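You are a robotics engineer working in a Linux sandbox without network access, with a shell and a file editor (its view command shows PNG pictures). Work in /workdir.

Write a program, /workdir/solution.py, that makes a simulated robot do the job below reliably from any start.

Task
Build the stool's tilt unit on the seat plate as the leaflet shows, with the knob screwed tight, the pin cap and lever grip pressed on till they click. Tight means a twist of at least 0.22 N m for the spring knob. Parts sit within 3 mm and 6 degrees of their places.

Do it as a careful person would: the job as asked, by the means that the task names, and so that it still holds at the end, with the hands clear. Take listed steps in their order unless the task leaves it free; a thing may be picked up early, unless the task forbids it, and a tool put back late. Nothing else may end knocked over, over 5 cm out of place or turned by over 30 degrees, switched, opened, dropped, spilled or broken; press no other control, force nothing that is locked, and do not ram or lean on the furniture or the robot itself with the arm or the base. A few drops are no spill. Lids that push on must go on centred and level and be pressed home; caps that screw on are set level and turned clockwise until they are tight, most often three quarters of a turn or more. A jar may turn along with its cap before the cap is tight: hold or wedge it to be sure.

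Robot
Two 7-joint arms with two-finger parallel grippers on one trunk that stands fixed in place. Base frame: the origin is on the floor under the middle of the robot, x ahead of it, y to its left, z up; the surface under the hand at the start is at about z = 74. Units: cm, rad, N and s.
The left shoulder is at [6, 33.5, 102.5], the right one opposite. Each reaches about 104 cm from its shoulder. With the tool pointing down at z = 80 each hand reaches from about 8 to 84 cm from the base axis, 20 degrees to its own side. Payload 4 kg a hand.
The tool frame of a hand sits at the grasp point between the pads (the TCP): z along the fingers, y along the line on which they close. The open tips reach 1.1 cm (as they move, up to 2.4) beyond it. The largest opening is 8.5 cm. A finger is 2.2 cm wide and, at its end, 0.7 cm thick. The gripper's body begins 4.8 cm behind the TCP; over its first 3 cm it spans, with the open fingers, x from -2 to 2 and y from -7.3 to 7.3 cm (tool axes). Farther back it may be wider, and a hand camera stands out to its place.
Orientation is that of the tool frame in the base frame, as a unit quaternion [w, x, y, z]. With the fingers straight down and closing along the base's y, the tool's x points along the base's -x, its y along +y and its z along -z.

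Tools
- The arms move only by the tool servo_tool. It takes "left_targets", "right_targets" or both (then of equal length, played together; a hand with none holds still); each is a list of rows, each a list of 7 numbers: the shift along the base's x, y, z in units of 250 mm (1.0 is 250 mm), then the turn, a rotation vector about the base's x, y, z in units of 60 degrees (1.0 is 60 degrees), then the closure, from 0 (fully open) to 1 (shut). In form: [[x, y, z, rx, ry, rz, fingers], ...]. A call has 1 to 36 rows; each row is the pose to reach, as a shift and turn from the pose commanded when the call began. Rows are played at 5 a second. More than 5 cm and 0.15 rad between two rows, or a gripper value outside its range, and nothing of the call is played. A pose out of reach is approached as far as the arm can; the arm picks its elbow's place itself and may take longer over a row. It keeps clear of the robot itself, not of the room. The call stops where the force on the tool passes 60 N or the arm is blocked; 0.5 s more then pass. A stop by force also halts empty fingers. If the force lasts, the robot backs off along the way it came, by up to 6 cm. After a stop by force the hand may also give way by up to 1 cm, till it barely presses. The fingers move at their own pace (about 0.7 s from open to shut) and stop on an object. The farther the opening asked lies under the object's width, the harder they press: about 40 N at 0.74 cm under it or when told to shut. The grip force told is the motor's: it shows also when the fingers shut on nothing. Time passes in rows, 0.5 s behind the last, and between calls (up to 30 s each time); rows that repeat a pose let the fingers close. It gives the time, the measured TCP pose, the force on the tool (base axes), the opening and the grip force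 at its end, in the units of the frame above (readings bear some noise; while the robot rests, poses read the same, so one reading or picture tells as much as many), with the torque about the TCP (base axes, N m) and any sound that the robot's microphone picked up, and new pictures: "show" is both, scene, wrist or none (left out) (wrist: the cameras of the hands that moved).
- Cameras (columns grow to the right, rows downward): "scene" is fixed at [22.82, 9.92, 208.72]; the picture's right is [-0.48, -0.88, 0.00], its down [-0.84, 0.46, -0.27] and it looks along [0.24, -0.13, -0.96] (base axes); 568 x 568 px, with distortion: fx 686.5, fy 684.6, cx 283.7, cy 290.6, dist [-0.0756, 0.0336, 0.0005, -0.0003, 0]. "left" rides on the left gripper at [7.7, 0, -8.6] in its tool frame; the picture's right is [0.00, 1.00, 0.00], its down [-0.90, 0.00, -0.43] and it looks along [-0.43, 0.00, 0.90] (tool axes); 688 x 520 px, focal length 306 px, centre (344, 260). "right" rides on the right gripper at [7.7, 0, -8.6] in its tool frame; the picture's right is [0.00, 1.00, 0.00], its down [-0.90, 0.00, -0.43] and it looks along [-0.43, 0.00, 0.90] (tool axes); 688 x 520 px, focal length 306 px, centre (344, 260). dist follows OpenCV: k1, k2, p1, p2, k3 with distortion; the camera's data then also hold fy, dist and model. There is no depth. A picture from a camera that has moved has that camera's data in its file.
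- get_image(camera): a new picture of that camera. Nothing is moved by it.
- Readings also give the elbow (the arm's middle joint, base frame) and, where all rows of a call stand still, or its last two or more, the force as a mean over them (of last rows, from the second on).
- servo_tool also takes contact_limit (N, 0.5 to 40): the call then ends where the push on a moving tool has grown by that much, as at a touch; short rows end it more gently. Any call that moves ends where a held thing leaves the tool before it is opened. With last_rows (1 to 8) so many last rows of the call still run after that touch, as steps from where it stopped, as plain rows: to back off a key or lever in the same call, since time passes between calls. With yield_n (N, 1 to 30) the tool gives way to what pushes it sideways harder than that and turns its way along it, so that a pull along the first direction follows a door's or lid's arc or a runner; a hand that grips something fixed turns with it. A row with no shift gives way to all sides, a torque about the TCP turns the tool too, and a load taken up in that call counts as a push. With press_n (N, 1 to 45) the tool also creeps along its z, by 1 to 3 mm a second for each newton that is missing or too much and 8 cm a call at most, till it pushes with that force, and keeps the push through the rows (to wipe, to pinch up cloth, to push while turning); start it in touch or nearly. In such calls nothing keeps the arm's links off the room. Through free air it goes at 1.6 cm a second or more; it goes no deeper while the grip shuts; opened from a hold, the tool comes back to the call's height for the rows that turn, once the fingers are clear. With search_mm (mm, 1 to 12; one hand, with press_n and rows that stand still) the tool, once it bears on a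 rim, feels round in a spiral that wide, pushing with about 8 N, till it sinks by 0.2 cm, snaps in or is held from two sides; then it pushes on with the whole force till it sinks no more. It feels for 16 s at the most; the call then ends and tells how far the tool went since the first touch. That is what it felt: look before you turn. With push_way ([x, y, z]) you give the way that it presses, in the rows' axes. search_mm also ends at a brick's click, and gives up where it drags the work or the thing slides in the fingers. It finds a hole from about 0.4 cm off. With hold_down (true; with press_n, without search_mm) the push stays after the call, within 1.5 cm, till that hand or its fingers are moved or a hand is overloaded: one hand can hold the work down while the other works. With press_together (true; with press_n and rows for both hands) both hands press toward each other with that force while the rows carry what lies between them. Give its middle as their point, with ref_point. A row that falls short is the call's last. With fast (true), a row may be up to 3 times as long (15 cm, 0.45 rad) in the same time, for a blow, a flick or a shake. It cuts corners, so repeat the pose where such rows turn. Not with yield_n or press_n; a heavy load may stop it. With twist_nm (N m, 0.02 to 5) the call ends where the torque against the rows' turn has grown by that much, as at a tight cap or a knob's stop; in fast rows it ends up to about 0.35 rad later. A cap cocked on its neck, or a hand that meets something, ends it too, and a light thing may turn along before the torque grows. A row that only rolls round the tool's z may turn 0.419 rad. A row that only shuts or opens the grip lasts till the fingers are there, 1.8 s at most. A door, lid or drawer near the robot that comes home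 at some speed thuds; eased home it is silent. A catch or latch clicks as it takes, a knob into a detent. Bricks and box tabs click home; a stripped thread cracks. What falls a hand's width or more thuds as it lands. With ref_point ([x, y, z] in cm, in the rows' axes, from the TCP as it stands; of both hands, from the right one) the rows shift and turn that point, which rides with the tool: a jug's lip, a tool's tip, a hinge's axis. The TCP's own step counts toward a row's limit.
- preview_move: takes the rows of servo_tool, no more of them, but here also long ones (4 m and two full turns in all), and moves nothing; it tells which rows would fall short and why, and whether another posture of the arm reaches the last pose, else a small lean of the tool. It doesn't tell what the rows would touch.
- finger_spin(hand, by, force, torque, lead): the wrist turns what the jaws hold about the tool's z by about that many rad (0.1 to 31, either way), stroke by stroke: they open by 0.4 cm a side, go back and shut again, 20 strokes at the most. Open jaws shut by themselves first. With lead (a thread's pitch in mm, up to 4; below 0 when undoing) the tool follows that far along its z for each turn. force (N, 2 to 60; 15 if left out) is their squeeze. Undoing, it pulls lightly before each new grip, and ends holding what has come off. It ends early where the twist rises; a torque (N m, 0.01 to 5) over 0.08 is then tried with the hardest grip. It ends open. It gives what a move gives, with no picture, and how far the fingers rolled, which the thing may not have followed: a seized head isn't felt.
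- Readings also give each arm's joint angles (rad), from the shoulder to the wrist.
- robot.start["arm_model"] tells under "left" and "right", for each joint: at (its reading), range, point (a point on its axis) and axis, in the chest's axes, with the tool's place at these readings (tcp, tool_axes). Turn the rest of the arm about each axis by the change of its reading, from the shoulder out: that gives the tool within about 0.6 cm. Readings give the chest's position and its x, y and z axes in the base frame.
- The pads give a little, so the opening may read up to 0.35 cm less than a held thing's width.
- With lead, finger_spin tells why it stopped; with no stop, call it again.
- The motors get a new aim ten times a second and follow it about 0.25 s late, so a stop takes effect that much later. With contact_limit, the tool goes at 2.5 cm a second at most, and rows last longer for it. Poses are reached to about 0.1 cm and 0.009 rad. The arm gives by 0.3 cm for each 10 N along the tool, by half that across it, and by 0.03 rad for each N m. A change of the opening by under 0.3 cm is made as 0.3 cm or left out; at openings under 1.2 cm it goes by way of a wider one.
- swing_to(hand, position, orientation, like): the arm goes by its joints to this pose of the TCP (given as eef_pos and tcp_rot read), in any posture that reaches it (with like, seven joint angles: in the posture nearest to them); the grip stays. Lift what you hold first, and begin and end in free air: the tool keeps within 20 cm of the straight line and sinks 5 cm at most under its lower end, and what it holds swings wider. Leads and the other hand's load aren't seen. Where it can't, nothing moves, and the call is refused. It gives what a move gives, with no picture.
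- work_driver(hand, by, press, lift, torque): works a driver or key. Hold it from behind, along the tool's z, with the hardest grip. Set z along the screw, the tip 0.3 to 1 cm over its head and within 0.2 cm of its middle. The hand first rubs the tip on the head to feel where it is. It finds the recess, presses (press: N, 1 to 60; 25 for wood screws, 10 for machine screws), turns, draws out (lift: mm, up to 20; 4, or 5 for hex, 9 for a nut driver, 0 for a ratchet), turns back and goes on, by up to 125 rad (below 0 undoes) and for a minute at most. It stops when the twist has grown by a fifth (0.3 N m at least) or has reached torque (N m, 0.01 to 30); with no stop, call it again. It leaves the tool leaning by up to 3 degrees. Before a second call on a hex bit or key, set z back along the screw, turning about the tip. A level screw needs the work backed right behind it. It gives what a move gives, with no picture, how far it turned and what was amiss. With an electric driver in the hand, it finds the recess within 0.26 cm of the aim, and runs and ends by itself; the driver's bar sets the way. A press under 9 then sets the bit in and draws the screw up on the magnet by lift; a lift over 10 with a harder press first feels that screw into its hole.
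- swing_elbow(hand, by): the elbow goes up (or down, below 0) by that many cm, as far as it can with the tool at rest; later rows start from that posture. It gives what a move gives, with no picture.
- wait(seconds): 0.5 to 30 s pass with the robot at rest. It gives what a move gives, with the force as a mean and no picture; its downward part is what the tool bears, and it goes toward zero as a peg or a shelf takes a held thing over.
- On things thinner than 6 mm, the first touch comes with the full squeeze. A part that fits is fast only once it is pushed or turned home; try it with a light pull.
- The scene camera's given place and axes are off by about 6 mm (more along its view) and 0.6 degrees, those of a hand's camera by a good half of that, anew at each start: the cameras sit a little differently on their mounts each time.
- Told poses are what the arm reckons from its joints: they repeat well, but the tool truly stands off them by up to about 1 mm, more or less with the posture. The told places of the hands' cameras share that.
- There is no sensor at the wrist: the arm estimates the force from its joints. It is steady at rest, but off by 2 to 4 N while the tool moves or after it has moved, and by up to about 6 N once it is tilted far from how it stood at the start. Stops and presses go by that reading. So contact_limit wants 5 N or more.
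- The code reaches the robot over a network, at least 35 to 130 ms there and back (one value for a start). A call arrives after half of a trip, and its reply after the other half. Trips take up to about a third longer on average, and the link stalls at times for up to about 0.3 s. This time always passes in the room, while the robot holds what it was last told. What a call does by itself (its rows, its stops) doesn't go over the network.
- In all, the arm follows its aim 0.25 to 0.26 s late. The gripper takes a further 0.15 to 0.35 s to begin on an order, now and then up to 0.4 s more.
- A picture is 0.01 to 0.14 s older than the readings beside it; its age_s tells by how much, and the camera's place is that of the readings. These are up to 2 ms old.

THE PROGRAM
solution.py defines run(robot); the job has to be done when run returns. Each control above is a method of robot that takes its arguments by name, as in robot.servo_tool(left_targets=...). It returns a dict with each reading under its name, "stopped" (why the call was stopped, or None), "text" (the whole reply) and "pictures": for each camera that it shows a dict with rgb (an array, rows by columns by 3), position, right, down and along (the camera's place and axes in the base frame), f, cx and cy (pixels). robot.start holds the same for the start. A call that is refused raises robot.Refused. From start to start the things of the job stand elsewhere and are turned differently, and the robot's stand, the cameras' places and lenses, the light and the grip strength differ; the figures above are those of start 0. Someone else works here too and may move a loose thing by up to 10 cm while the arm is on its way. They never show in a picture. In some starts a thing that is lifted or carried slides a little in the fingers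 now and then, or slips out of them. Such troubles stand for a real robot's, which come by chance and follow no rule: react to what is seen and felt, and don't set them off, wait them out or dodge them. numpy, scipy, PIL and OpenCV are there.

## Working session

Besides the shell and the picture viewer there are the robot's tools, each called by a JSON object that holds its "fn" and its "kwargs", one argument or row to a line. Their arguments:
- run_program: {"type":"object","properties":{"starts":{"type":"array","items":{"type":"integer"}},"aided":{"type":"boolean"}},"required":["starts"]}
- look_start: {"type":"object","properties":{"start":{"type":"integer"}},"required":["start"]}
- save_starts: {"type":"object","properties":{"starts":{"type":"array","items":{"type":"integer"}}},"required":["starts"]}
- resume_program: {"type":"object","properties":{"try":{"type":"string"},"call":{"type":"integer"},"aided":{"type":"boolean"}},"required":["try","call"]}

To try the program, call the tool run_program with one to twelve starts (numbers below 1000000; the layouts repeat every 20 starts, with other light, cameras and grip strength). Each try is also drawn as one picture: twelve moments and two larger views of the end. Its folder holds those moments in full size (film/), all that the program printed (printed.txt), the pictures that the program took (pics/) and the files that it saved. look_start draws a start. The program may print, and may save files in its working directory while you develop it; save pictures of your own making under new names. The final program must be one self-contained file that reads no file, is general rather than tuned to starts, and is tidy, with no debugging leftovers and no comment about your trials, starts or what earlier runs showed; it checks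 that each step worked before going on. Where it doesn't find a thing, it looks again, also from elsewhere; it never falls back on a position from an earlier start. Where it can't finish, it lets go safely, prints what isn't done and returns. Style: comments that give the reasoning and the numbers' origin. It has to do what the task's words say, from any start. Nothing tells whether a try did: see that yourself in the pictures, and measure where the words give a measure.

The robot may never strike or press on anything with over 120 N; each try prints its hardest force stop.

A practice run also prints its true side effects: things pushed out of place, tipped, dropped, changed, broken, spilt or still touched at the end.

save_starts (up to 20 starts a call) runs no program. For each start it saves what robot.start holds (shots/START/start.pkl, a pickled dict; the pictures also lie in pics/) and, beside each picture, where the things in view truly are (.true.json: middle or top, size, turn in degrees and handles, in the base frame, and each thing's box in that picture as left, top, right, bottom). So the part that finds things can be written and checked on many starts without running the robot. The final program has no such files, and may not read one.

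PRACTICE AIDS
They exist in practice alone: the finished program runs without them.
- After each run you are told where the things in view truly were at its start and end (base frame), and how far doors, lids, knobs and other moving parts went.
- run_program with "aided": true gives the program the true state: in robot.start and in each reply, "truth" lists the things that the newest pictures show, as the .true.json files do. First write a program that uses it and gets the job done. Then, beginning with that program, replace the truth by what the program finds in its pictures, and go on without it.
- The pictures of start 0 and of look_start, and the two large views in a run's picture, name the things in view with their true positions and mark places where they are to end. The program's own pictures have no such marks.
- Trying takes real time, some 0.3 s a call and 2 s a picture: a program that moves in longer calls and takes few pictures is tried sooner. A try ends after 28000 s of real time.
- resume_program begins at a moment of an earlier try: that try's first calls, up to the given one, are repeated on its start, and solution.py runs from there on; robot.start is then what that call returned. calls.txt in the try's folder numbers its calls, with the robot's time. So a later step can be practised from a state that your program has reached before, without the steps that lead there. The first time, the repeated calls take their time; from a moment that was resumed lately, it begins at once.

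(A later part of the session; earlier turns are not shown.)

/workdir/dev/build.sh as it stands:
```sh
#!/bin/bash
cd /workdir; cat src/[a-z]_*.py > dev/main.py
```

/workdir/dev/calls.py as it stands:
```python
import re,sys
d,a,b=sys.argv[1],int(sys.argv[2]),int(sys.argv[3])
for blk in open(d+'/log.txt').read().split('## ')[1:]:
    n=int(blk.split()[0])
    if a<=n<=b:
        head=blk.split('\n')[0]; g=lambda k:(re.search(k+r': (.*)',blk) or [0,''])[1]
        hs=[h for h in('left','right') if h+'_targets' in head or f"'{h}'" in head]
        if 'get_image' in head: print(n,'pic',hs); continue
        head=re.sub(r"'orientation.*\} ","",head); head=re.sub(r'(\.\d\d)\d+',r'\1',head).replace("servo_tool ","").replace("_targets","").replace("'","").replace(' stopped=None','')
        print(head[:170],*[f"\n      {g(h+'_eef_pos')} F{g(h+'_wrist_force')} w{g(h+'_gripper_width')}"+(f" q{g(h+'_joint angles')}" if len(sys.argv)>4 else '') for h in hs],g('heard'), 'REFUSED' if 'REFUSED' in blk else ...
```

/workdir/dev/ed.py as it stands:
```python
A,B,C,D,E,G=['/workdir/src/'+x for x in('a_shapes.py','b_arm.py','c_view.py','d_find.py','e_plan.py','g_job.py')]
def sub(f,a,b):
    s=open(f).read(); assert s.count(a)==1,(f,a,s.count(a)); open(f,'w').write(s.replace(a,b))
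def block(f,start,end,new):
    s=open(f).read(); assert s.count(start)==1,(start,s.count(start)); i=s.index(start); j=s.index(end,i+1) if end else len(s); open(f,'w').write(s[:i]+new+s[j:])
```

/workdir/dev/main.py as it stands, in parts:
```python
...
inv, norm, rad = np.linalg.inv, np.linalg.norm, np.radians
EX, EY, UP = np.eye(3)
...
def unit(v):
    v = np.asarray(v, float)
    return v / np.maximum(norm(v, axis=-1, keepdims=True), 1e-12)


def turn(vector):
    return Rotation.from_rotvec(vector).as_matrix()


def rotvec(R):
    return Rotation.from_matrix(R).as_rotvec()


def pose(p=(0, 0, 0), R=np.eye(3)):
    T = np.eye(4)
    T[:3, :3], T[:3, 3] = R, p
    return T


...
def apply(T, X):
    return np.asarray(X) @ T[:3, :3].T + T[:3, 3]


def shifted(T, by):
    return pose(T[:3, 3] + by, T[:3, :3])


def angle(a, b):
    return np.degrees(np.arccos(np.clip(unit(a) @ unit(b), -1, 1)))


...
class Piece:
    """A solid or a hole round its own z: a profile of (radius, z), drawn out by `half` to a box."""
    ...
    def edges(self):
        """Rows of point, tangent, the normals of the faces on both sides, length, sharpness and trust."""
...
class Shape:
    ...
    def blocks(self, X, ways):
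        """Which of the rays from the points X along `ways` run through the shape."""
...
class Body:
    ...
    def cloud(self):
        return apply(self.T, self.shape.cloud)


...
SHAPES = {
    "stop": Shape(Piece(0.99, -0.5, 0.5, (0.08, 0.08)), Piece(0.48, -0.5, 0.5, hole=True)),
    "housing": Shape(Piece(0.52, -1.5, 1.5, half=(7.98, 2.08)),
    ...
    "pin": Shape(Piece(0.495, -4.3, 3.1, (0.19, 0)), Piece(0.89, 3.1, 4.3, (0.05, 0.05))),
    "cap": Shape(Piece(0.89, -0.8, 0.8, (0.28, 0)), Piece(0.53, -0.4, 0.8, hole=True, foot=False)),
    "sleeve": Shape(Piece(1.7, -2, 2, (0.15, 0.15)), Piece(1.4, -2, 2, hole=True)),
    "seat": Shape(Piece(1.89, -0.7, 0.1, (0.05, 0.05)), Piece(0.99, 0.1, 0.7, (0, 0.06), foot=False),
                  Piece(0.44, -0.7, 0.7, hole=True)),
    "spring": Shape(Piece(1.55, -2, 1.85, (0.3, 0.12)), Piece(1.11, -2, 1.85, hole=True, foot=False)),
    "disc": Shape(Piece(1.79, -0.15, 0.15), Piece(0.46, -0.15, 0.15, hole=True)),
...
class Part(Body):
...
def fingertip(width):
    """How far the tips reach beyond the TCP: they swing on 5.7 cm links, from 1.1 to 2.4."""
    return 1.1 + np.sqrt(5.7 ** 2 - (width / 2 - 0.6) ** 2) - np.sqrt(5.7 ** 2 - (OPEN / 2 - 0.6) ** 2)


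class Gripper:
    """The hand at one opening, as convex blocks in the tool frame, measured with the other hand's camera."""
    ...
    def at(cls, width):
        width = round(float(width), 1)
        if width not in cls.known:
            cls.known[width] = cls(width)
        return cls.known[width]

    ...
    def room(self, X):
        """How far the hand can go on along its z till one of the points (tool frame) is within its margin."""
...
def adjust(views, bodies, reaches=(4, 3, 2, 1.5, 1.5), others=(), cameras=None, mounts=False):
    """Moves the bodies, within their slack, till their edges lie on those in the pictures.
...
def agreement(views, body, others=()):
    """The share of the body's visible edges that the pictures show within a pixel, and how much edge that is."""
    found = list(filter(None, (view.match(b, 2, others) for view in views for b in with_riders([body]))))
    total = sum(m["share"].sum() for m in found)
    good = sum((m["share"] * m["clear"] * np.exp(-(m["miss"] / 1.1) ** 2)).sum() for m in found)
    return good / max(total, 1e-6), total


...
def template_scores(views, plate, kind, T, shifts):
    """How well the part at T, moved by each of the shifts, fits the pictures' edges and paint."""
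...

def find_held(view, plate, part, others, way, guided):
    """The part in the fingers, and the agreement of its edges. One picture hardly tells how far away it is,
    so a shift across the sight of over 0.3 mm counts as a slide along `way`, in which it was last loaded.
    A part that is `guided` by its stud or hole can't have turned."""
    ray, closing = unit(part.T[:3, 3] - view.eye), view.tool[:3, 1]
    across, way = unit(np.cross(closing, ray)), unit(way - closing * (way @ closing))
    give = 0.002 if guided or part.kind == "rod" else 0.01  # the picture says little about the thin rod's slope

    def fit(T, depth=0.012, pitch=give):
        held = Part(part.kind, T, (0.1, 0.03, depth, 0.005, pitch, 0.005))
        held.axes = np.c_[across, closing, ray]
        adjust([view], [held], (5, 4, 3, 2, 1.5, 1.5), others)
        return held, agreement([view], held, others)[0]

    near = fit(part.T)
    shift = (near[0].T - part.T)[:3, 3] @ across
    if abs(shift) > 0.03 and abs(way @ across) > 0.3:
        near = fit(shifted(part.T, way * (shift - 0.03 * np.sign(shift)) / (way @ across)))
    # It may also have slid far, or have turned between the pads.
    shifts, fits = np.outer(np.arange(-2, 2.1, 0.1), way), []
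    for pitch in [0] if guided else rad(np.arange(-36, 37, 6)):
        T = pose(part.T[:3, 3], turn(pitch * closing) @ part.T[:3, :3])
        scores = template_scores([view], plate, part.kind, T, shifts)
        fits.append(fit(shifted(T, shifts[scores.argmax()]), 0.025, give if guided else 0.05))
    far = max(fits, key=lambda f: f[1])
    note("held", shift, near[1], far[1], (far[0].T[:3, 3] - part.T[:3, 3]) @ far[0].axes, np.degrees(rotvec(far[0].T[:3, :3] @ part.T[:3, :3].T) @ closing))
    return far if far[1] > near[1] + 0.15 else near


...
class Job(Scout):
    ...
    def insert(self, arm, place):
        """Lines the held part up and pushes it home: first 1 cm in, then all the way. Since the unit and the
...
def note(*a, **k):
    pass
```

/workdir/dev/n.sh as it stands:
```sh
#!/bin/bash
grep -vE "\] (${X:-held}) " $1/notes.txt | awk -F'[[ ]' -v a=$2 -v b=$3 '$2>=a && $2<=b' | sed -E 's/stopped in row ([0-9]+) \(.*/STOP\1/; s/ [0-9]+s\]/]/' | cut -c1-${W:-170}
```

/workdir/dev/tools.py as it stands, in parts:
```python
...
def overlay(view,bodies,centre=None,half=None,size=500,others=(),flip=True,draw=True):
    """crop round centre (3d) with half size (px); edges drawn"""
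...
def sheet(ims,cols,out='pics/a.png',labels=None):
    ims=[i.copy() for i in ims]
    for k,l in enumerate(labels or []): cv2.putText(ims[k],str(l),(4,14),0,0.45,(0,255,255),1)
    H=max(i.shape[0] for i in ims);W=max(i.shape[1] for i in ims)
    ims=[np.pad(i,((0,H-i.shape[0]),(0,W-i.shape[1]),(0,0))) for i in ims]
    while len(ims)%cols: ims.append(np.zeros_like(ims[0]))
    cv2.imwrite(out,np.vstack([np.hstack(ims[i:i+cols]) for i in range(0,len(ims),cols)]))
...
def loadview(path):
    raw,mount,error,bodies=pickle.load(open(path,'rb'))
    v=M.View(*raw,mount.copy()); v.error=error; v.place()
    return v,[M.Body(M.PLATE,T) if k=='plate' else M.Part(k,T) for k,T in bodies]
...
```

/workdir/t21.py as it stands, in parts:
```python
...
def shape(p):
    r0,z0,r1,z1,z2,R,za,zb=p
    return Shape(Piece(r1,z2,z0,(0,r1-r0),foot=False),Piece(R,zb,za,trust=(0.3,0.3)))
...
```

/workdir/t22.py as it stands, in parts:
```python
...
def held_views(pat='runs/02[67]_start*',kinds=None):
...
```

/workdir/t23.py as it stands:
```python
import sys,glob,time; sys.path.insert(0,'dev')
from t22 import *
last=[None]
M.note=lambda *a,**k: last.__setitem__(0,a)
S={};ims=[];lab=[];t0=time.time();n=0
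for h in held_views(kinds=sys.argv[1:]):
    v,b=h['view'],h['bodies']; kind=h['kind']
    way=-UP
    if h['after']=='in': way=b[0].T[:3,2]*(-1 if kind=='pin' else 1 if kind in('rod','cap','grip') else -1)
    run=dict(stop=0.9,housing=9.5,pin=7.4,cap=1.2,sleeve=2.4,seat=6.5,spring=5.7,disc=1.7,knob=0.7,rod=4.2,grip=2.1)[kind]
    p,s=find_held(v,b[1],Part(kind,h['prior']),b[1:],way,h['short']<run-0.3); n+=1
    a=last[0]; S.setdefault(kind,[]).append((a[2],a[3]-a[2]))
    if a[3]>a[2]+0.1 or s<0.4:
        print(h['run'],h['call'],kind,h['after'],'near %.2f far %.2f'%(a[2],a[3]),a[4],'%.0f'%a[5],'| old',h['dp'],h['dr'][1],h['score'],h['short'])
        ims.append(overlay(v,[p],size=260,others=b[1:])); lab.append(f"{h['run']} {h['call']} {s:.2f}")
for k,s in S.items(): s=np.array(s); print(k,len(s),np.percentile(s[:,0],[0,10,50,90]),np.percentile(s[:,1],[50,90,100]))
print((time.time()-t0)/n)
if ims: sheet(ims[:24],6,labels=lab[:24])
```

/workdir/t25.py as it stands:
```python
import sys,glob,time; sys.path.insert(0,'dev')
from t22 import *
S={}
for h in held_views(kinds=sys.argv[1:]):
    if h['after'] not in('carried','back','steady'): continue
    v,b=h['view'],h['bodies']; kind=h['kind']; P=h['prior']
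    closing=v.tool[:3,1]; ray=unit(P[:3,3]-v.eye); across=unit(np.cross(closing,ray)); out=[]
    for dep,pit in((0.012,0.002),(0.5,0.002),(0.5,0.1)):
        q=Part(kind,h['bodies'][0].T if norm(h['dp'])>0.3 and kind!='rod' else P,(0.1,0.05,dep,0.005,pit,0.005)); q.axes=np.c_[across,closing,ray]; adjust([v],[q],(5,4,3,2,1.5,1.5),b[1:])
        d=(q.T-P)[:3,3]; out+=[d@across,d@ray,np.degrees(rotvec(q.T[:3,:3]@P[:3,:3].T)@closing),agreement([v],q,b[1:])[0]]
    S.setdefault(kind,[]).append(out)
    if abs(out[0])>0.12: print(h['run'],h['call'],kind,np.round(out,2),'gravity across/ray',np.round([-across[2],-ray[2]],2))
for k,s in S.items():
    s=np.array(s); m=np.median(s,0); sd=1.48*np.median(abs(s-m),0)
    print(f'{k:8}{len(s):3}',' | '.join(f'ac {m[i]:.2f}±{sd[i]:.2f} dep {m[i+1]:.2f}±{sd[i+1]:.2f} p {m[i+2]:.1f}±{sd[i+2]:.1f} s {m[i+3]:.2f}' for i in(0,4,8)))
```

```bash
cd /workdir; cat > /tmp/e.py <<'EOF'
import sys; sys.path.insert(0,'dev')
from ed import *
sub(A,'Piece(0.99, -0.5, 0.5, (0.08, 0.08)), Piece(0.48, -0.5, 0.5, hole=True)','Piece(0.975, -0.5, 0.5, (0.06, 0.06)), Piece(0.47, -0.5, 0.5, hole=True)')
sub(A,'Piece(0.89, -0.8, 0.8, (0.28, 0))','Piece(0.87, -0.8, 0.8, (0.3, 0))')
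sub(A,'Piece(1.55, -2, 1.85, (0.3, 0.12)), Piece(1.11, -2, 1.85, hole=True, foot=False)','Piece(1.52, -2, 1.87, (0.36, 0.02)), Piece(1.16, -2, 1.87, hole=True, foot=False)')
sub(A,'Piece(1.7, -2, 2, (0.15, 0.15))','Piece(1.71, -2, 2, (0.13, 0.13))')
block(D,'def find_held(',None,'''def find_held(view, plate, part, others, slide, guided):
    """The part in the fingers, and the agreement of its edges. One picture tells how far away it is only to
    0.1, so a shift across the sight of over 0.03 counts as a slide along `slide`, the way it was last loaded.
    A part that is `guided` by its stud or hole can only have slid that way."""
    ray, closing = unit(part.T[:3, 3] - view.eye), view.tool[:3, 1]
    across, slide = unit(np.cross(closing, ray)), unit(slide - closing * (slide @ closing))
    across *= np.sign(across @ slide) or 1
    give = 0.002 if guided or part.kind == "rod" else 0.01  # the picture says little about the thin rod's slope

    def fit(T, depth=0.012, pitch=give):
        held = Part(part.kind, T, (0.1, 0.03, depth, 0.005, pitch, 0.005))
        held.axes = np.c_[across, closing, ray]
        adjust([view], [held], (5, 4, 3, 2, 1.5, 1.5), others)
        return held, agreement([view], held, others)[0]

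    near = fit(part.T)
    shift = (near[0].T - part.T)[:3, 3] @ across
    if shift > 0.03 and slide @ across > 0.3:
        near = fit(shifted(part.T, slide * (shift - 0.03) / (slide @ across)))
    # It may also have slid far or elsewhere, or have turned between the pads.
    fits = []
    for pitch, way in [(0, slide)] if guided else itertools.product(rad(np.arange(-36, 37, 9)), (slide, across)):
        T, shifts = pose(part.T[:3, 3], turn(pitch * closing) @ part.T[:3, :3]), np.outer(np.arange(-2, 2.1, 0.1), way)
        T = shifted(T, shifts[template_scores([view], plate, part.kind, T, shifts).argmax()])
        fits.append(fit(T) if guided else fit(T, 0.3, 0.07))
    far = max(fits, key=lambda f: f[1])
    note("held", shift, near[1], far[1], (far[0].T[:3, 3] - part.T[:3, 3]) @ far[0].axes, np.degrees(rotvec(far[0].T[:3, :3] @ part.T[:3, :3].T) @ closing))
    return far if far[1] > near[1] + 0.15 else near
''')
EOF
python /tmp/e.py; dev/build.sh; sed -i "s/way=b\[0\].T\[:3,2\]\*(-1 if kind=='pin' else 1 if kind in('rod','cap','grip') else -1)/way=-b[0].T[:3,2] if kind in('rod','cap','grip') else b[0].T[:3,2] if kind=='pin' else UP/" t23.py; sed -i 's/if a\[3\]>a\[2\]+0.1 or s<0.4/if a[3]>a[2]+0.12 or s<0.36/' t23.py; export OMP_NUM_THREADS=1 OPENBLAS_NUM_THREADS=1; (python t23.py stop housing pin sleeve seat > /tmp/b.txt &  python t23.py rod knob disc cap spring grip; wait; cat /tmp/b.txt); python t25.py | tail -11
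```

```text
45 321 spring sight near 0.53 far 0.68 [-0.006 -0.013  0.299] 0 | old [-0. -0. -0.] -0.05 0.67 0.98
45 329 spring in near 0.52 far 0.67 [-0.007  0.008  0.204] 0 | old [ 0. -0. -0.] -0.1 0.66 0.98
43 301 disc carried near 0.17 far 0.72 [-0.467  0.03  -0.318] 3 | old [ 0.42  0.02 -1.34] 7.39 0.48 5.69
43 303 disc sight near 0.45 far 0.73 [-0.003  0.011  0.867] -2 | old [-0.03 -0.   -0.02] 0.18 0.45 2.69
43 306 disc in near 0.38 far 0.65 [-0.022  0.015  0.876] 3 | old [-0.02 -0.01 -0.02] -0.25 0.4 2.61
43 308 disc sight near 0.47 far 0.71 [0.066 0.03  0.929] 2 | old [0.02 0.01 0.02] 0.13 0.47 3.25
43 311 disc in near 0.39 far 0.66 [-0.03   0.005  0.772] 4 | old [-0.02 -0.02 -0.02] -0.29 0.4 2.58
43 313 disc sight near 0.45 far 0.68 [0.071 0.02  0.94 ] 2 | old [0.02 0.03 0.03] 0.25 0.46 3.19
43 316 disc in near 0.39 far 0.71 [-0.032 -0.007  0.999] 2 | old [-0.02 -0.02 -0.01] -0.2 0.4 2.56
43 318 disc sight near 0.43 far 0.65 [0.047 0.016 0.909] 3 | old [ 0.   -0.01  0.  ] 0.02 0.43 3.13
43 321 disc in near 0.44 far 0.69 [-0.052  0.027  0.951] 3 | old [ 0. -0.  0.] -0.25 0.44 2.53
43 323 disc sight near 0.48 far 0.65 [0.039 0.028 0.864] 4 | old [0.   0.03 0.01] 0.32 0.47 3.1
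43 326 disc in near 0.41 far 0.69 [-0.032  0.009  0.809] 4 | old [-0.05  0.02  0.09] 10.7 0.57 2.44
43 331 disc in near 0.45 far 0.64 [ 0.001 -0.008  0.619] 2 | old [-0.   -0.02  0.01] 1.39 0.45 2.36
43 333 disc sight near 0.50 far 0.70 [-0.01  -0.003  0.669] 0 | old [-0.01 -0.02  0.  ] 1.61 0.5 3.02
48 195 cap sight near 0.48 far 0.70 [ 0.024 -0.001 -0.04 ] -7 | old [-0.    0.   -0.01] -0.43 0.62 1.81
49 260 spring carried near 0.67 far 0.80 [ 0.067  0.004 -0.241] 1 | old [-0.02 -0.01 -0.02] -0.5 0.66 8.33
49 309 knob steady near 0.19 far 0.55 [0.793 0.004 1.102] 1 | old [-0.    0.03  0.  ] -0.09 0.17 3.24
49 446 rod sight near 0.41 far 0.61 [ 1.321 -0.008  0.932] 0 | old [-0.02  0.   -0.02] 0.19 0.66 -1.11
51 381 rod in near 0.34 far 0.41 [ 0.101  0.036 -0.353] -0 | old [ 0.02 -0.    0.02] 0.26 0.51 -0.21
53 422 rod back near 0.60 far 0.74 [-1.621  0.021 -0.101] -23 | old [ 0.01 -0.01  0.02] 0.93 0.34 6.94
53 424 rod sight near 0.58 far 0.71 [-1.305  0.028 -0.002] -18 | old [ 0.02 -0.03  0.03] 0.41 0.43 4.76
53 509 rod in near 0.36 far 0.33 [ 0.043 -0.002 -0.087] 0 | old [-0.01 -0.01 -0.02] -0.2 0.53 0.01
58 171 cap sight near 0.50 far 0.69 [0.032 0.01  0.02 ] -8 | old [-0.    0.01 -0.  ] -0.31 0.61 1.76
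58 406 rod in near 0.35 far 0.24 [ 1.113  0.016 -1.705] -0 | old [-0.01  0.01 -0.  ] 0.78 0.42 0.39
58 447 rod back near 0.62 far 0.77 [-1.518 -0.008 -0.085] -23 | old [0.02 0.07 0.04] 0.76 0.52 6.94
cap 45 [0.416 0.506 0.682 0.745] [0.031 0.083 0.221]
spring 78 [0.496 0.541 0.658 0.719] [0.004 0.092 0.155]
disc 64 [0.17  0.44  0.708 0.784] [0.028 0.251 0.546]
knob 48 [0.185 0.532 0.585 0.667] [0.002 0.018 0.369]
rod 111 [0.345 0.412 0.518 0.641] [0.004 0.085 0.196]
grip 56 [0.707 0.786 0.852 0.909] [0.002 0.041 0.099]
0.24419722568929492
40 122 stop in near 0.61 far 0.75 [-0.025  0.006  0.116] 14 | old [0.03 0.   0.02] 1.14 0.67 9.2
42 061 stop in near 0.54 far 0.76 [ 0.077 -0.003 -0.619] -13 | old [-0.01 -0.   -0.01] 0.07 0.58 9.31
42 189 housing carried near 0.53 far 0.90 [-0.1   -0.001 -0.302] 0 | old [ 0.14  0.   -0.28] 0.25 0.9 11.96
42 211 pin carried near 0.59 far 0.78 [-0.171  0.076 -0.488] 0 | old [-0.11  0.08 -0.11] -0.39 0.63 9.61
42 213 pin sight near 0.64 far 0.78 [-0.015 -0.009 -0.486] 1 | old [-0.01  0.   -0.02] 0.28 0.64 8.01
43 148 housing carried near 0.72 far 0.90 [0.2   0.036 0.258] 5 | old [-0.07  0.04  0.31] 4.51 0.9 11.73
53 090 stop in near 0.53 far 0.75 [ 0.036  0.023 -0.57 ] 5 | old [ 0.01  0.01 -0.  ] 0.28 0.6 9.31
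54 060 stop in near 0.66 far 0.78 [0.019 0.004 0.391] 12 | old [0.   0.01 0.  ] -0.6 0.66 9.28
stop 163 [0.373 0.573 0.713 0.767] [0.023 0.059 0.226]
housing 60 [0.528 0.765 0.899 0.928] [0.    0.008 0.374]
pin 60 [0.557 0.592 0.733 0.79 ] [-0.001  0.035  0.19 ]
sleeve 45 [0.557 0.621 0.694 0.824] [0.005 0.036 0.102]
seat 60 [0.492 0.572 0.654 0.703] [0.001 0.02  0.063]
0.22799043925767093
stop     45 ac -0.03±0.05 dep 0.00±0.00 p -0.0±0.0 s 0.73 | ac -0.03±0.05 dep 0.12±0.09 p -0.0±0.0 s 0.76 | ac -0.03±0.05 dep 0.14±0.09 p -1.0±1.3 s 0.77
housing  15 ac -0.03±0.04 dep -0.01±0.03 p -0.0±0.2 s 0.90 | ac -0.02±0.04 dep -0.01±0.04 p -0.0±0.2 s 0.90 | ac -0.02±0.05 dep -0.01±0.04 p -0.1±0.3 s 0.90
pin      15 ac -0.05±0.03 dep -0.00±0.00 p 0.0±0.1 s 0.76 | ac -0.04±0.04 dep -0.10±0.11 p 0.1±0.1 s 0.74 | ac -0.04±0.02 dep -0.09±0.23 p 0.2±0.8 s 0.77
cap      15 ac -0.03±0.03 dep 0.00±0.00 p 0.0±0.0 s 0.70 | ac -0.03±0.03 dep 0.05±0.07 p 0.0±0.0 s 0.73 | ac -0.04±0.03 dep -0.05±0.05 p 2.4±0.7 s 0.77
sleeve   15 ac -0.01±0.07 dep -0.00±0.01 p -0.0±0.1 s 0.69 | ac -0.01±0.06 dep -0.01±0.09 p -0.0±0.1 s 0.70 | ac -0.01±0.06 dep -0.01±0.08 p -0.0±0.3 s 0.71
seat     15 ac 0.02±0.04 dep -0.00±0.01 p -0.0±0.0 s 0.65 | ac 0.02±0.04 dep -0.01±0.05 p -0.0±0.0 s 0.66 | ac 0.02±0.03 dep 0.01±0.06 p -0.3±0.3 s 0.67
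spring   16 ac 0.00±0.07 dep 0.00±0.01 p -0.1±0.1 s 0.65 | ac 0.02±0.07 dep 0.04±0.13 p -0.1±0.1 s 0.70 | ac 0.00±0.07 dep 0.01±0.15 p -0.7±0.4 s 0.71
disc     16 ac -0.01±0.02 dep 0.01±0.00 p 0.0±0.0 s 0.74 | ac -0.01±0.03 dep 0.08±0.06 p 0.0±0.0 s 0.74 | ac -0.01±0.02 dep 0.07±0.09 p 0.4±2.7 s 0.76
knob     18 ac -0.02±0.05 dep 0.00±0.00 p 0.0±0.0 s 0.56 | ac -0.02±0.04 dep 0.01±0.10 p -0.0±0.0 s 0.57 | ac -0.02±0.05 dep 0.03±0.09 p 0.0±0.8 s 0.58
rod      18 ac -0.02±0.05 dep 0.00±0.00 p 0.0±0.1 s 0.62 | ac -0.01±0.06 dep 0.06±0.09 p -0.0±0.0 s 0.63 | ac -0.01±0.04 dep 0.11±0.18 p -0.3±0.9 s 0.65
grip     19 ac 0.01±0.05 dep -0.00±0.01 p 0.0±0.1 s 0.89 | ac 0.01±0.04 dep -0.01±0.07 p 0.0±0.0 s 0.91 | ac 0.01±0.04 dep -0.05±0.06 p 0.5±0.3 s 0.91
```

```bash
cd /workdir; cat > t27.py <<'EOF'
import sys,glob,time; sys.path.insert(0,'dev')
from t22 import *
ims=[]
for h in held_views(kinds=['rod']):
    if (h['run'],h['call']) not in (('53','422'),('58','447'),('44','348'),('53','509')): continue
    v,b=h['view'],h['bodies']; P=h['prior']
    closing=v.tool[:3,1]; ray=unit(P[:3,3]-v.eye); across=unit(np.cross(closing,ray)); across*=np.sign(-across[2])
    c=P[:3,3]; G=inv(v.tool)@P; print(h['run'],G[:3,3],G[:3,2])
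    ims.append(overlay(v,[Part('rod',P)],size=780,half=200,centre=c,draw=False)[:,270:-270])
    for T in (P,pose(c-1.55*across-0.1*ray,turn(rad(-23)*closing)@P[:3,:3])):
        q=Part('rod',T,(0.1,0.03,0.012,0.005,0.002 if T is P else 0.07,0.005)); q.axes=np.c_[across,closing,ray]; adjust([v],[q],(5,4,3,2,1.5,1.5),b[1:])
        print(agreement([v],q,b[1:]))
        ims.append(overlay(v,[q],size=780,half=200,centre=c,others=b[1:])[:,270:-270])
sheet(ims[:6],6)
EOF
python t27.py
```

```text
44 [-1.855 -0.004  1.658] [-0.985 -0.     0.175]
(np.float64(0.6123172512885736), np.float64(42.4426442998255))
(np.float64(0.6201377741059323), np.float64(28.34546049510275))
53 [-5.94  -0.005  2.469] [-0.985 -0.004  0.172]
(np.float64(0.6006670786353399), np.float64(47.1802036249857))
(np.float64(0.7327612096723818), np.float64(15.362151504061789))
53 [-0.379 -0.01   1.421] [-0.862  0.003  0.507]
(np.float64(0.3659527828423014), np.float64(44.17835470773667))
(np.float64(0.40119297212731475), np.float64(56.44226406357233))
58 [-5.935 -0.001  2.542] [-0.984  0.003  0.178]
(np.float64(0.6149101935336287), np.float64(49.99788937034246))
(np.float64(0.7715064512485883), np.float64(15.949595909920541))
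```

View /workdir/pics/a.png

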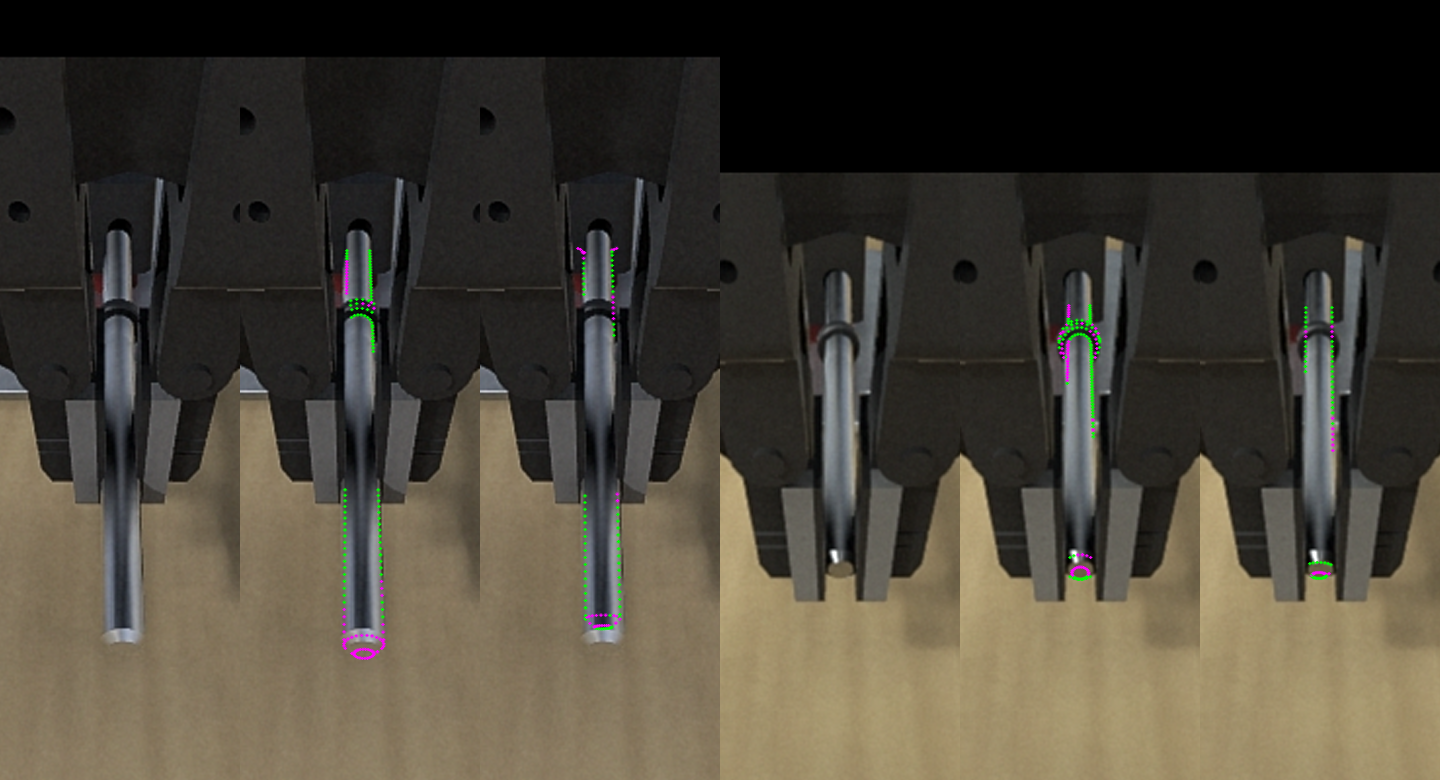

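```bash
cd /workdir; cat > /tmp/e.py <<'EOF'
import sys; sys.path.insert(0,'dev')
from ed import *
sub(D,'''        return held, agreement([view], held, others)[0]

    near = fit(part.T)''','''        share, amount = agreement([view], held, others)
        return held, share, share * amount

    near = fit(part.T)''')
sub(D,'''    far = max(fits, key=lambda f: f[1])
    note("held"''','''    far = max([near] + [f for f in fits if f[2] > near[2]], key=lambda f: f[1])  # not by hiding edges
    note("held"''')
sub(D,'''    return far if far[1] > near[1] + 0.15 else near''','''    return (far if far[1] > near[1] + 0.15 else near)[:2]''')
EOF
python /tmp/e.py; dev/build.sh
cat > t28.py <<'EOF'
"""synthetic slides: the prior is moved, the fit has to come back"""
import sys,glob,time; sys.path.insert(0,'dev')
from t22 import *
rng=np.random.default_rng(0); S={}
for h in held_views(kinds=sys.argv[1:]):
    if h['after'] not in('carried','back','steady') or norm(h['dp'])>0.15: continue
    if len(S.get(h['kind'],[]))>=36: continue
    v,b=h['view'],h['bodies']; kind=h['kind']; closing=v.tool[:3,1]
    P=find_held(v,b[1],Part(kind,h['prior']),b[1:],-UP,False)[0].T
    g=unit(-UP+closing*closing[2]); side=np.cross(closing,g); pad=apply(v.tool,[0,0,1.5])
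    for mode in range(3):
        d=g*rng.uniform(0.2,1.2) if mode==0 else rng.uniform(0.2,0.8)*(turn(rng.uniform(0,6.3)*closing)@g) if mode==1 else g*rng.uniform(0,0.4)
        R=turn(closing*rad(rng.choice([-1,1])*rng.uniform(3,20))) if mode==2 else np.eye(3)
        Q=pose(pad+R@(P[:3,3]-d-pad),R@P[:3,:3])
        q,s=find_held(v,b[1],Part(kind,Q),b[1:],-UP,False)
        tip=[0,0,dict(rod=7,pin=-4.3,cap=0.8,grip=2.1).get(kind,q.shape.cloud[:,2].min())] if kind!='housing' else [-6,0,-1.5]
        e=apply(q.T,tip)-apply(P,tip); e=norm(np.cross(e,P[:3,2])); e0=norm(np.cross(apply(Q,tip)-apply(P,tip),P[:3,2]))
        S.setdefault(kind,[]).append((e,angle(q.T[:3,2],P[:3,2]),s,e0,mode))
for k,s in S.items():
    s=np.array(s); print(k,len(s),'err',np.percentile(s[:,0],[50,75,90,100]),'ang',np.percentile(s[:,1],[50,75,90,100]),'bad:',[f'm{int(r[4])} {r[0]:.1f}cm {r[1]:.0f}d s{r[2]:.2f}' for r in s if r[0]>0.35])
EOF
export OMP_NUM_THREADS=1 OPENBLAS_NUM_THREADS=1; (python t28.py stop housing pin sleeve seat > /tmp/b.txt &  python t28.py rod knob disc cap spring grip; wait; cat /tmp/b.txt)
```

```text
cap 36 err [0.031 0.08  0.127 0.874] ang [ 2.642  4.75  16.268 27.461] bad: ['m1 0.9cm 27d s0.75', 'm2 0.9cm 27d s0.74']
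spring 36 err [0.019 0.068 0.141 0.74 ] ang [ 0.345  1.302  3.215 12.017] bad: ['m2 0.6cm 12d s0.67', 'm2 0.7cm 12d s0.72']
disc 36 err [0.038 0.08  0.116 0.15 ] ang [ 3.524  7.758 17.614 23.816] bad: []
knob 36 err [0.088 0.135 0.172 0.378] ang [ 0.879  2.6    6.804 14.158] bad: ['m1 0.4cm 12d s0.51']
rod 36 err [0.168 0.424 0.691 3.967] ang [ 0.471  3.554  8.24  23.142] bad: ['m1 0.4cm 8d s0.62', 'm2 0.4cm 4d s0.62', 'm0 0.4cm 0d s0.56', 'm1 4.0cm 23d s0.77', 'm2 4.0cm 23d s0.75', 'm0 0.4cm 7d s0.68', 'm2 1.0cm 6d s0.50', 'm0 0.6cm 5d s0.64', 'm0 0.6cm 9d s0.59', 'm1 0.8cm 9d s0.61']
grip 36 err [0.037 0.054 0.094 0.106] ang [0.525 0.755 1.582 1.628] bad: []
stop 36 err [0.046 0.065 0.101 0.146] ang [ 0.59   0.978  1.845 14.152] bad: []
housing 36 err [0.005 0.019 0.16  1.189] ang [ 0.146  0.235  0.519 10.208] bad: ['m0 0.4cm 10d s0.51', 'm1 1.2cm 0d s0.66']
pin 36 err [0.074 0.11  0.718 1.75 ] ang [ 0.55   3.011  5.579 10.567] bad: ['m0 1.4cm 10d s0.57', 'm2 1.7cm 11d s0.56', 'm2 0.5cm 3d s0.70', 'm2 1.0cm 7d s0.51', 'm0 1.2cm 9d s0.56']
sleeve 36 err [0.039 0.104 0.24  0.784] ang [0.192 2.162 5.391 8.289] bad: ['m0 0.8cm 8d s0.51', 'm0 0.8cm 8d s0.56']
seat 36 err [0.032 0.055 0.092 0.301] ang [0.263 0.803 1.498 5.127] bad: []
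```

```bash
cd /workdir; dev/n.sh runs/027_start49 360 385; python dev/calls.py runs/027_start49 371 378 | cut -c1-420 | head -60
```

```text
[366] search knob 0.52 [ 5.41  0.57 -1.35] [ 0. -0.  1.] 
[366] plan knob right 1.85 [0.   0.   0.97] [ 0.  0. -1.] True 
[370] hover knob [-0.08 -0.   -0.  ] 0.51 <o370>
[373] grip 4.6 4.55 41.3 [-2.3 -0.2 -1.4] 
[374] TROUBLE the knob slipped out of the fingers [[], []] 
[380] unit 0.81 1 [ 0.08 -0.45] -2.46 
371 {right: 2 rows to [-0.08, -0.0, -2.5, -0.0, -0.03, -0.0, 0.21]} 
      [77.17, -27.44, 79.61] F[-0.7, -0.9, -0.7] w6.71  
372 {right: 6 rows to [0.0, 0.0, -2.5, -0.0, 0.0, -0.0, 0.21], contact_limit: 10} 
      [77.15, -27.5, 77.14] F[-2.0, 0.0, -2.1] w6.71  
373 {right: 3 rows to [0.0, 0.0, 0.0, 0.0, 0.0, 0.0, 0.58]} 
      [77.16, -27.51, 77.19] F[-2.3, -0.2, -1.4] w4.6  
374 {right: 3 rows to [0.0, 0.0, 1.5, 0.0, 0.0, 0.0, 0.58]} 
      [77.2, -27.51, 78.76] F[-1.7, -0.2, -2.6] w4.6  
375 {right: 3 rows to [0.0, 0.0, 0.0, 0.0, 0.0, 0.0, 0.37]} 
      [77.19, -27.51, 78.72] F[-1.4, 0.3, -2.4] w5.41  
376 {right: 6 rows to [-0.0, -0.0, 4.0, 0.0, 0.0, 0.0, 0.37]} 
      [77.17, -27.48, 82.71] F[-2.0, -0.5, -2.4] w5.41  
377 {right: 3 rows to [0.0, 0.0, 10.31, 0.88, -10.46, -0.0, 0.37]} 
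      [77.16, -27.43, 93.02] F[-0.7, -2.1, -2.7] w5.41  
378 swing_to {hand: right, position: [60.71, -4.17, 93.00], 
      [60.74, -4.16, 93.02] F[-1.4, -0.7, -1.7] w5.41  
```

```bash
cd /workdir; grep -n "force passed\|60 N\|stopped=.*force" runs/027_start49/log.txt | cut -c1-300 | head; dev/n.sh runs/027_start49 108 135; grep -h "plan housing" runs/02[67]_*/notes.txt | cut -c1-120
```

```text
376:## 24 servo_tool {'left_targets': '18 rows to [-0.0, -0.0, -2.67, 0.0, 0.0, 0.0, 1.0]', 'contact_limit': 6} stopped=stopped in row 17 (left hand): the force on the tool changed by as much as was asked; the commanded pose now lies on the row's line, as far along as the tool got
2084:## 127 servo_tool {'left_targets': '3 rows to [0.0, 0.0, 0.0, 0.0, 0.0, 0.0, 0.29]'} stopped=stopped in row 1 (left hand): the force on the tool passed its limit at 60 N (the readings are from after the stop); the commanded pose is now the measured one
2107:stops so far: 1, the hardest at 60 N
2108:stopped in row 1 (left hand): the force on the tool passed its limit at 60 N (the readings are from after the stop); the commanded pose is now the measured one
2132:stops so far: 1, the hardest at 60 N
2156:stops so far: 1, the hardest at 60 N
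2180:stops so far: 1, the hardest at 60 N
2201:stops so far: 1, the hardest at 60 N
2225:stops so far: 1, the hardest at 60 N
2249:stops so far: 1, the hardest at 60 N
[110] hover housing [-0.02 -0.01  0.06] 0.86 <o110>
[113] grip 5.2 5.2 42.9 [-0.3 -0.6  0.9] 
[116] carried [-0.05 -0.03 -0.05] 0.13 [ 0.54  1.03 -0.14  0.6   0.22  1.37 -0.63] 
[117] unit 0.85 1 [-0.02  0.03] -0.02 
[117] sight housing in hand [-0.05  0.02 -0.08] [ 0.03 -0.38  0.08] 0.9 short 12.05 <o117>
[119] unit 0.88 1 [-0.08  0.  ] 0.01 
[119] sight housing in hand [-0.01 -0.    0.03] [0.02 0.16 0.02] 0.89 short 10.07 <o119>
[121] in 8.5 [ 0.8  0.1 -3.8] None 5.2 [] 
[122] unit 0.9 1 [-0.06  0.02] -0.11 
[122] sight housing in hand [-0.   -0.    0.01] [0.03 0.08 0.01] 0.9 short 8.25 <o122>
[125] in 0 [ 3.  -0.5  2.5] None 5.2 [] 
[126] unit 0.84 1 [-0.05  0.02] -0.2 
[126] sight housing in hand [ 0.01 -0.02 -0.03] [ 0.13 -0.08  0.13] 0.8 short 0.07 <o126>
[130] unit 0.78 2 [-0.08 -0.34] -2.52 
[130] placed housing [ 0.04 -0.    0.03] 0.18 0.9 <o130>
[130] == STEP 4 pivot pin 
[130] plan pin left 2.61 [-4.24  0.    3.99] [ 0.87  0.   -0.5 ] True 
[134] hover pin [-0.06  0.01  0.  ] 0.75 <o134>
[189 496s] plan housing left 1.23 [3.47 0.   2.01] [ 0.  0. -1.] True 
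[176 496s] plan housing left 1.21 [-3.47  0.    2.06] [ 0.  0. -1.] True 
[131 380s] plan housing left 1.05 [-4.12  0.    1.22] [ 0.17  0.   -0.98] True 
[158 437s] plan housing left 1.05 [-4.12  0.    1.22] [ 0.17  0.   -0.98] True 
[136 527s] plan housing left 1.09 [-4.12  0.    1.22] [ 0.17  0.   -0.98] True 
[133 515s] plan housing left 1.08 [-4.12  0.    1.22] [ 0.17  0.   -0.98] True 
[106 421s] plan housing left 1.52 [7.65 0.   2.38] [ 0.17  0.   -0.98] True 
[143 511s] plan housing left 2.67 [-7.65  0.    2.38] [-0.17  0.   -0.98] True 
[117 438s] plan housing left 1.24 [3.47 0.   2.01] [ 0.  0. -1.] True 
[145 493s] plan housing left 1.24 [-3.47  0.    2.06] [ 0.  0. -1.] True 
[111 422s] plan housing left 1.06 [-4.12  0.    1.22] [ 0.17  0.   -0.98] True 
[106 403s] plan housing left 1.07 [-4.12  0.    1.22] [ 0.17  0.   -0.98] True 
[122 447s] plan housing left 1.21 [3.47 0.   2.01] [ 0.  0. -1.] True 
[137 518s] plan housing left 1.05 [-4.12  0.    1.22] [ 0.17  0.   -0.98] True 
[104 425s] plan housing left 1.21 [3.47 0.   2.01] [ 0.  0. -1.] True 
[116 441s] plan housing left 1.05 [-4.12  0.    1.22] [ 0.17  0.   -0.98] True 
[118 472s] plan housing left 1.16 [-3.47  0.    2.06] [ 0.  0. -1.] True 
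[108 456s] plan housing left 1.22 [3.47 0.   2.01] [ 0.  0. -1.] True 
```

```bash
cd /workdir; python dev/calls.py runs/027_start49 124 130 | cut -c1-220; sed -n 2084,2110p runs/027_start49/log.txt | cut -c1-200 | grep left; for s in 43 44 45 53 55; do n=$(grep "placed housing" runs/02[67]_start$s/notes.txt | head -1| sed -E 's/^\[([0-9]+).*/\1/'); echo $s; python dev/calls.py runs/02[67]_start$s $((n-5)) $((n-1)) | grep " F\[" | cut -c1-200; done; python - <<'EOF'
import sys; sys.path.insert(0,'dev')
from tools import *
from main import *
v,b=loadview('runs/027_start49/v126.pkl')
G=inv(b[1].T)@v.tool; print(G.round(2))
for w in (5.2,6.0):
    g=Gripper.at(w); X=b[1].cloud(); print(w,g.room(apply(inv(v.tool),X)), fingertip(w)); print(apply(G,g.blocks[0]).round(2))
v2,b2=loadview('runs/027_start49/v130.pkl')
sheet([overlay(v,b,half=200,size=600,draw=False),overlay(v2,b2,half=200,size=600,draw=False)],2)
EOF
```

```text
124 {left: 18 rows to [-0.0, -0.0, -6.12, 0.0, 0.0, 0.0, 0.51], contact_limit: 8} 
      [68.03, -3.64, 81.84] F[0.7, -0.1, -4.2] w5.2  
125 {left: 9 rows to [-0.0, -0.0, -2.38, 0.0, 0.0, 0.0, 0.51], contact_limit: 8} 
      [68.08, -3.65, 79.81] F[3.0, -0.5, 2.5] w5.2  
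126 pic ['left']
127 {left: 3 rows to [0.0, 0.0, 0.0, 0.0, 0.0, 0.0, 0.29]} stopped=stopped in row 1 (left hand): the force on the tool passed its limit at 60 N (the readings are from aft 
      [68.11, -4.06, 80.07] F[-0.2, -2.2, 0.5] w5.49  
128 {left: 3 rows to [0.0, 0.0, 0.0, 0.0, 0.0, 0.0, 0.29]} 
      [68.12, -3.84, 79.91] F[-0.1, 0.0, -0.2] w6.01  
129 {left: 7 rows to [-0.7, 0.07, 3.94, 0.0, 0.0, 0.0, 0.29]} 
      [67.38, -3.77, 83.88] F[-0.4, 0.0, -0.2] w6.01  
130 pic ['left']
## 127 servo_tool {'left_targets': '3 rows to [0.0, 0.0, 0.0, 0.0, 0.0, 0.0, 0.29]'} stopped=stopped in row 1 (left hand): the force on the tool passed its limit at 60 N (the readings are from after t
left_eef_pos: [68.11, -4.06, 80.07]
left_tcp_rot: [0.009, 0.996, -0.004, 0.088]
left_wrist_force: [-0.2, -2.2, 0.5]
left_mean force: [0.24, 0.82, 0.37]
left_moment: [-0.01, -0.11, -0.01]
left_gripper_width: 5.49
left_grasp_force: 1.4
left_joint angles: [0.517, 1.124, -0.161, 0.791, 0.257, 1.086, -0.672]
left_elbow: [39.2, 14.72, 120.8]
left joints allow a turn about the tool's z of: [4.014, -2.618]
stopped in row 1 (left hand): the force on the tool passed its limit at 60 N (the readings are from after the stop); the commanded pose is now the measured one
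## 128 servo_tool {'left_targets': '3 rows to [0.0, 0.0, 0.0, 0.0, 0.0, 0.0, 0.29]'} stopped=None
43
      [68.18, -3.68, 81.95] F[2.0, -1.3, -3.8] w5.2  
      [68.21, -3.79, 79.91] F[-1.5, -2.8, 2.6] w5.2  
      [68.21, -3.79, 79.9] F[0.7, -2.9, -0.9] w6.04  
      [67.77, -3.67, 83.61] F[0.5, -1.4, -0.6] w6.04  
44
      [68.0, -3.64, 81.9] F[-1.5, -0.8, -4.7] w5.21  
      [68.03, -3.69, 79.81] F[-0.7, -1.0, -0.5] w5.21  
      [68.01, -3.7, 79.8] F[0.3, -2.0, -1.8] w6.04  
      [67.32, -3.72, 83.5] F[0.4, -1.4, -1.5] w6.04  
45
      [68.05, 3.45, 82.0] F[-0.8, -0.1, -4.6] w5.18  
      [68.05, 3.39, 79.93] F[-1.2, -0.2, -1.0] w5.18  
      [68.05, 3.39, 79.93] F[-1.8, 0.6, 0.9] w6.05  
      [67.38, 3.38, 83.86] F[-0.5, 0.0, -0.3] w6.05  
53
      [67.94, 3.34, 81.77] F[0.0, 0.1, -4.5] w5.2  
      [67.93, 3.3, 79.79] F[-1.0, -1.1, -2.0] w5.2  
      [67.95, 3.3, 79.8] F[0.0, -1.4, 0.1] w6.03  
      [67.25, 3.33, 83.74] F[0.5, -0.7, -2.0] w6.03  
55
      [71.51, 6.89, 81.85] F[1.7, 1.0, -0.7] w5.18  
      [71.47, 6.91, 79.87] F[1.8, 0.4, 3.6] w5.18  
      [71.43, 6.93, 79.86] F[0.2, 0.7, 1.0] w6.05  
      [70.75, 6.89, 83.43] F[0.4, -0.6, 1.3] w6.05  
[[ 0.98  0.    0.17  3.48]
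 [ 0.   -1.   -0.   -0.  ]
 [ 0.17  0.01 -0.98  4.84]
 [ 0.    0.    0.    1.  ]]
5.2 1.1662156884775288 2.059532106839458
[[ 2.76 -2.62  2.64]
 [ 2.76 -3.37  2.64]
 [ 2.64 -3.96  3.38]
 [ 2.11 -3.95  6.39]
 [ 2.11 -2.6   6.38]
 [ 4.93 -2.61  3.02]
 [ 4.93 -3.36  3.02]
 [ 4.8  -3.95  3.76]
 [ 4.28 -3.94  6.77]
 [ 4.27 -2.59  6.76]]
6.0 1.3337116884775286 1.8920360306906767
[[ 2.73 -3.01  2.81]
 [ 2.74 -3.76  2.81]
 [ 2.61 -4.36  3.55]
 [ 2.08 -4.35  6.56]
 [ 2.08 -3.    6.55]
 [ 4.9  -3.01  3.19]
 [ 4.9  -3.76  3.19]
 [ 4.78 -4.35  3.93]
 [ 4.25 -4.34  6.94]
 [ 4.25 -2.99  6.93]]
```

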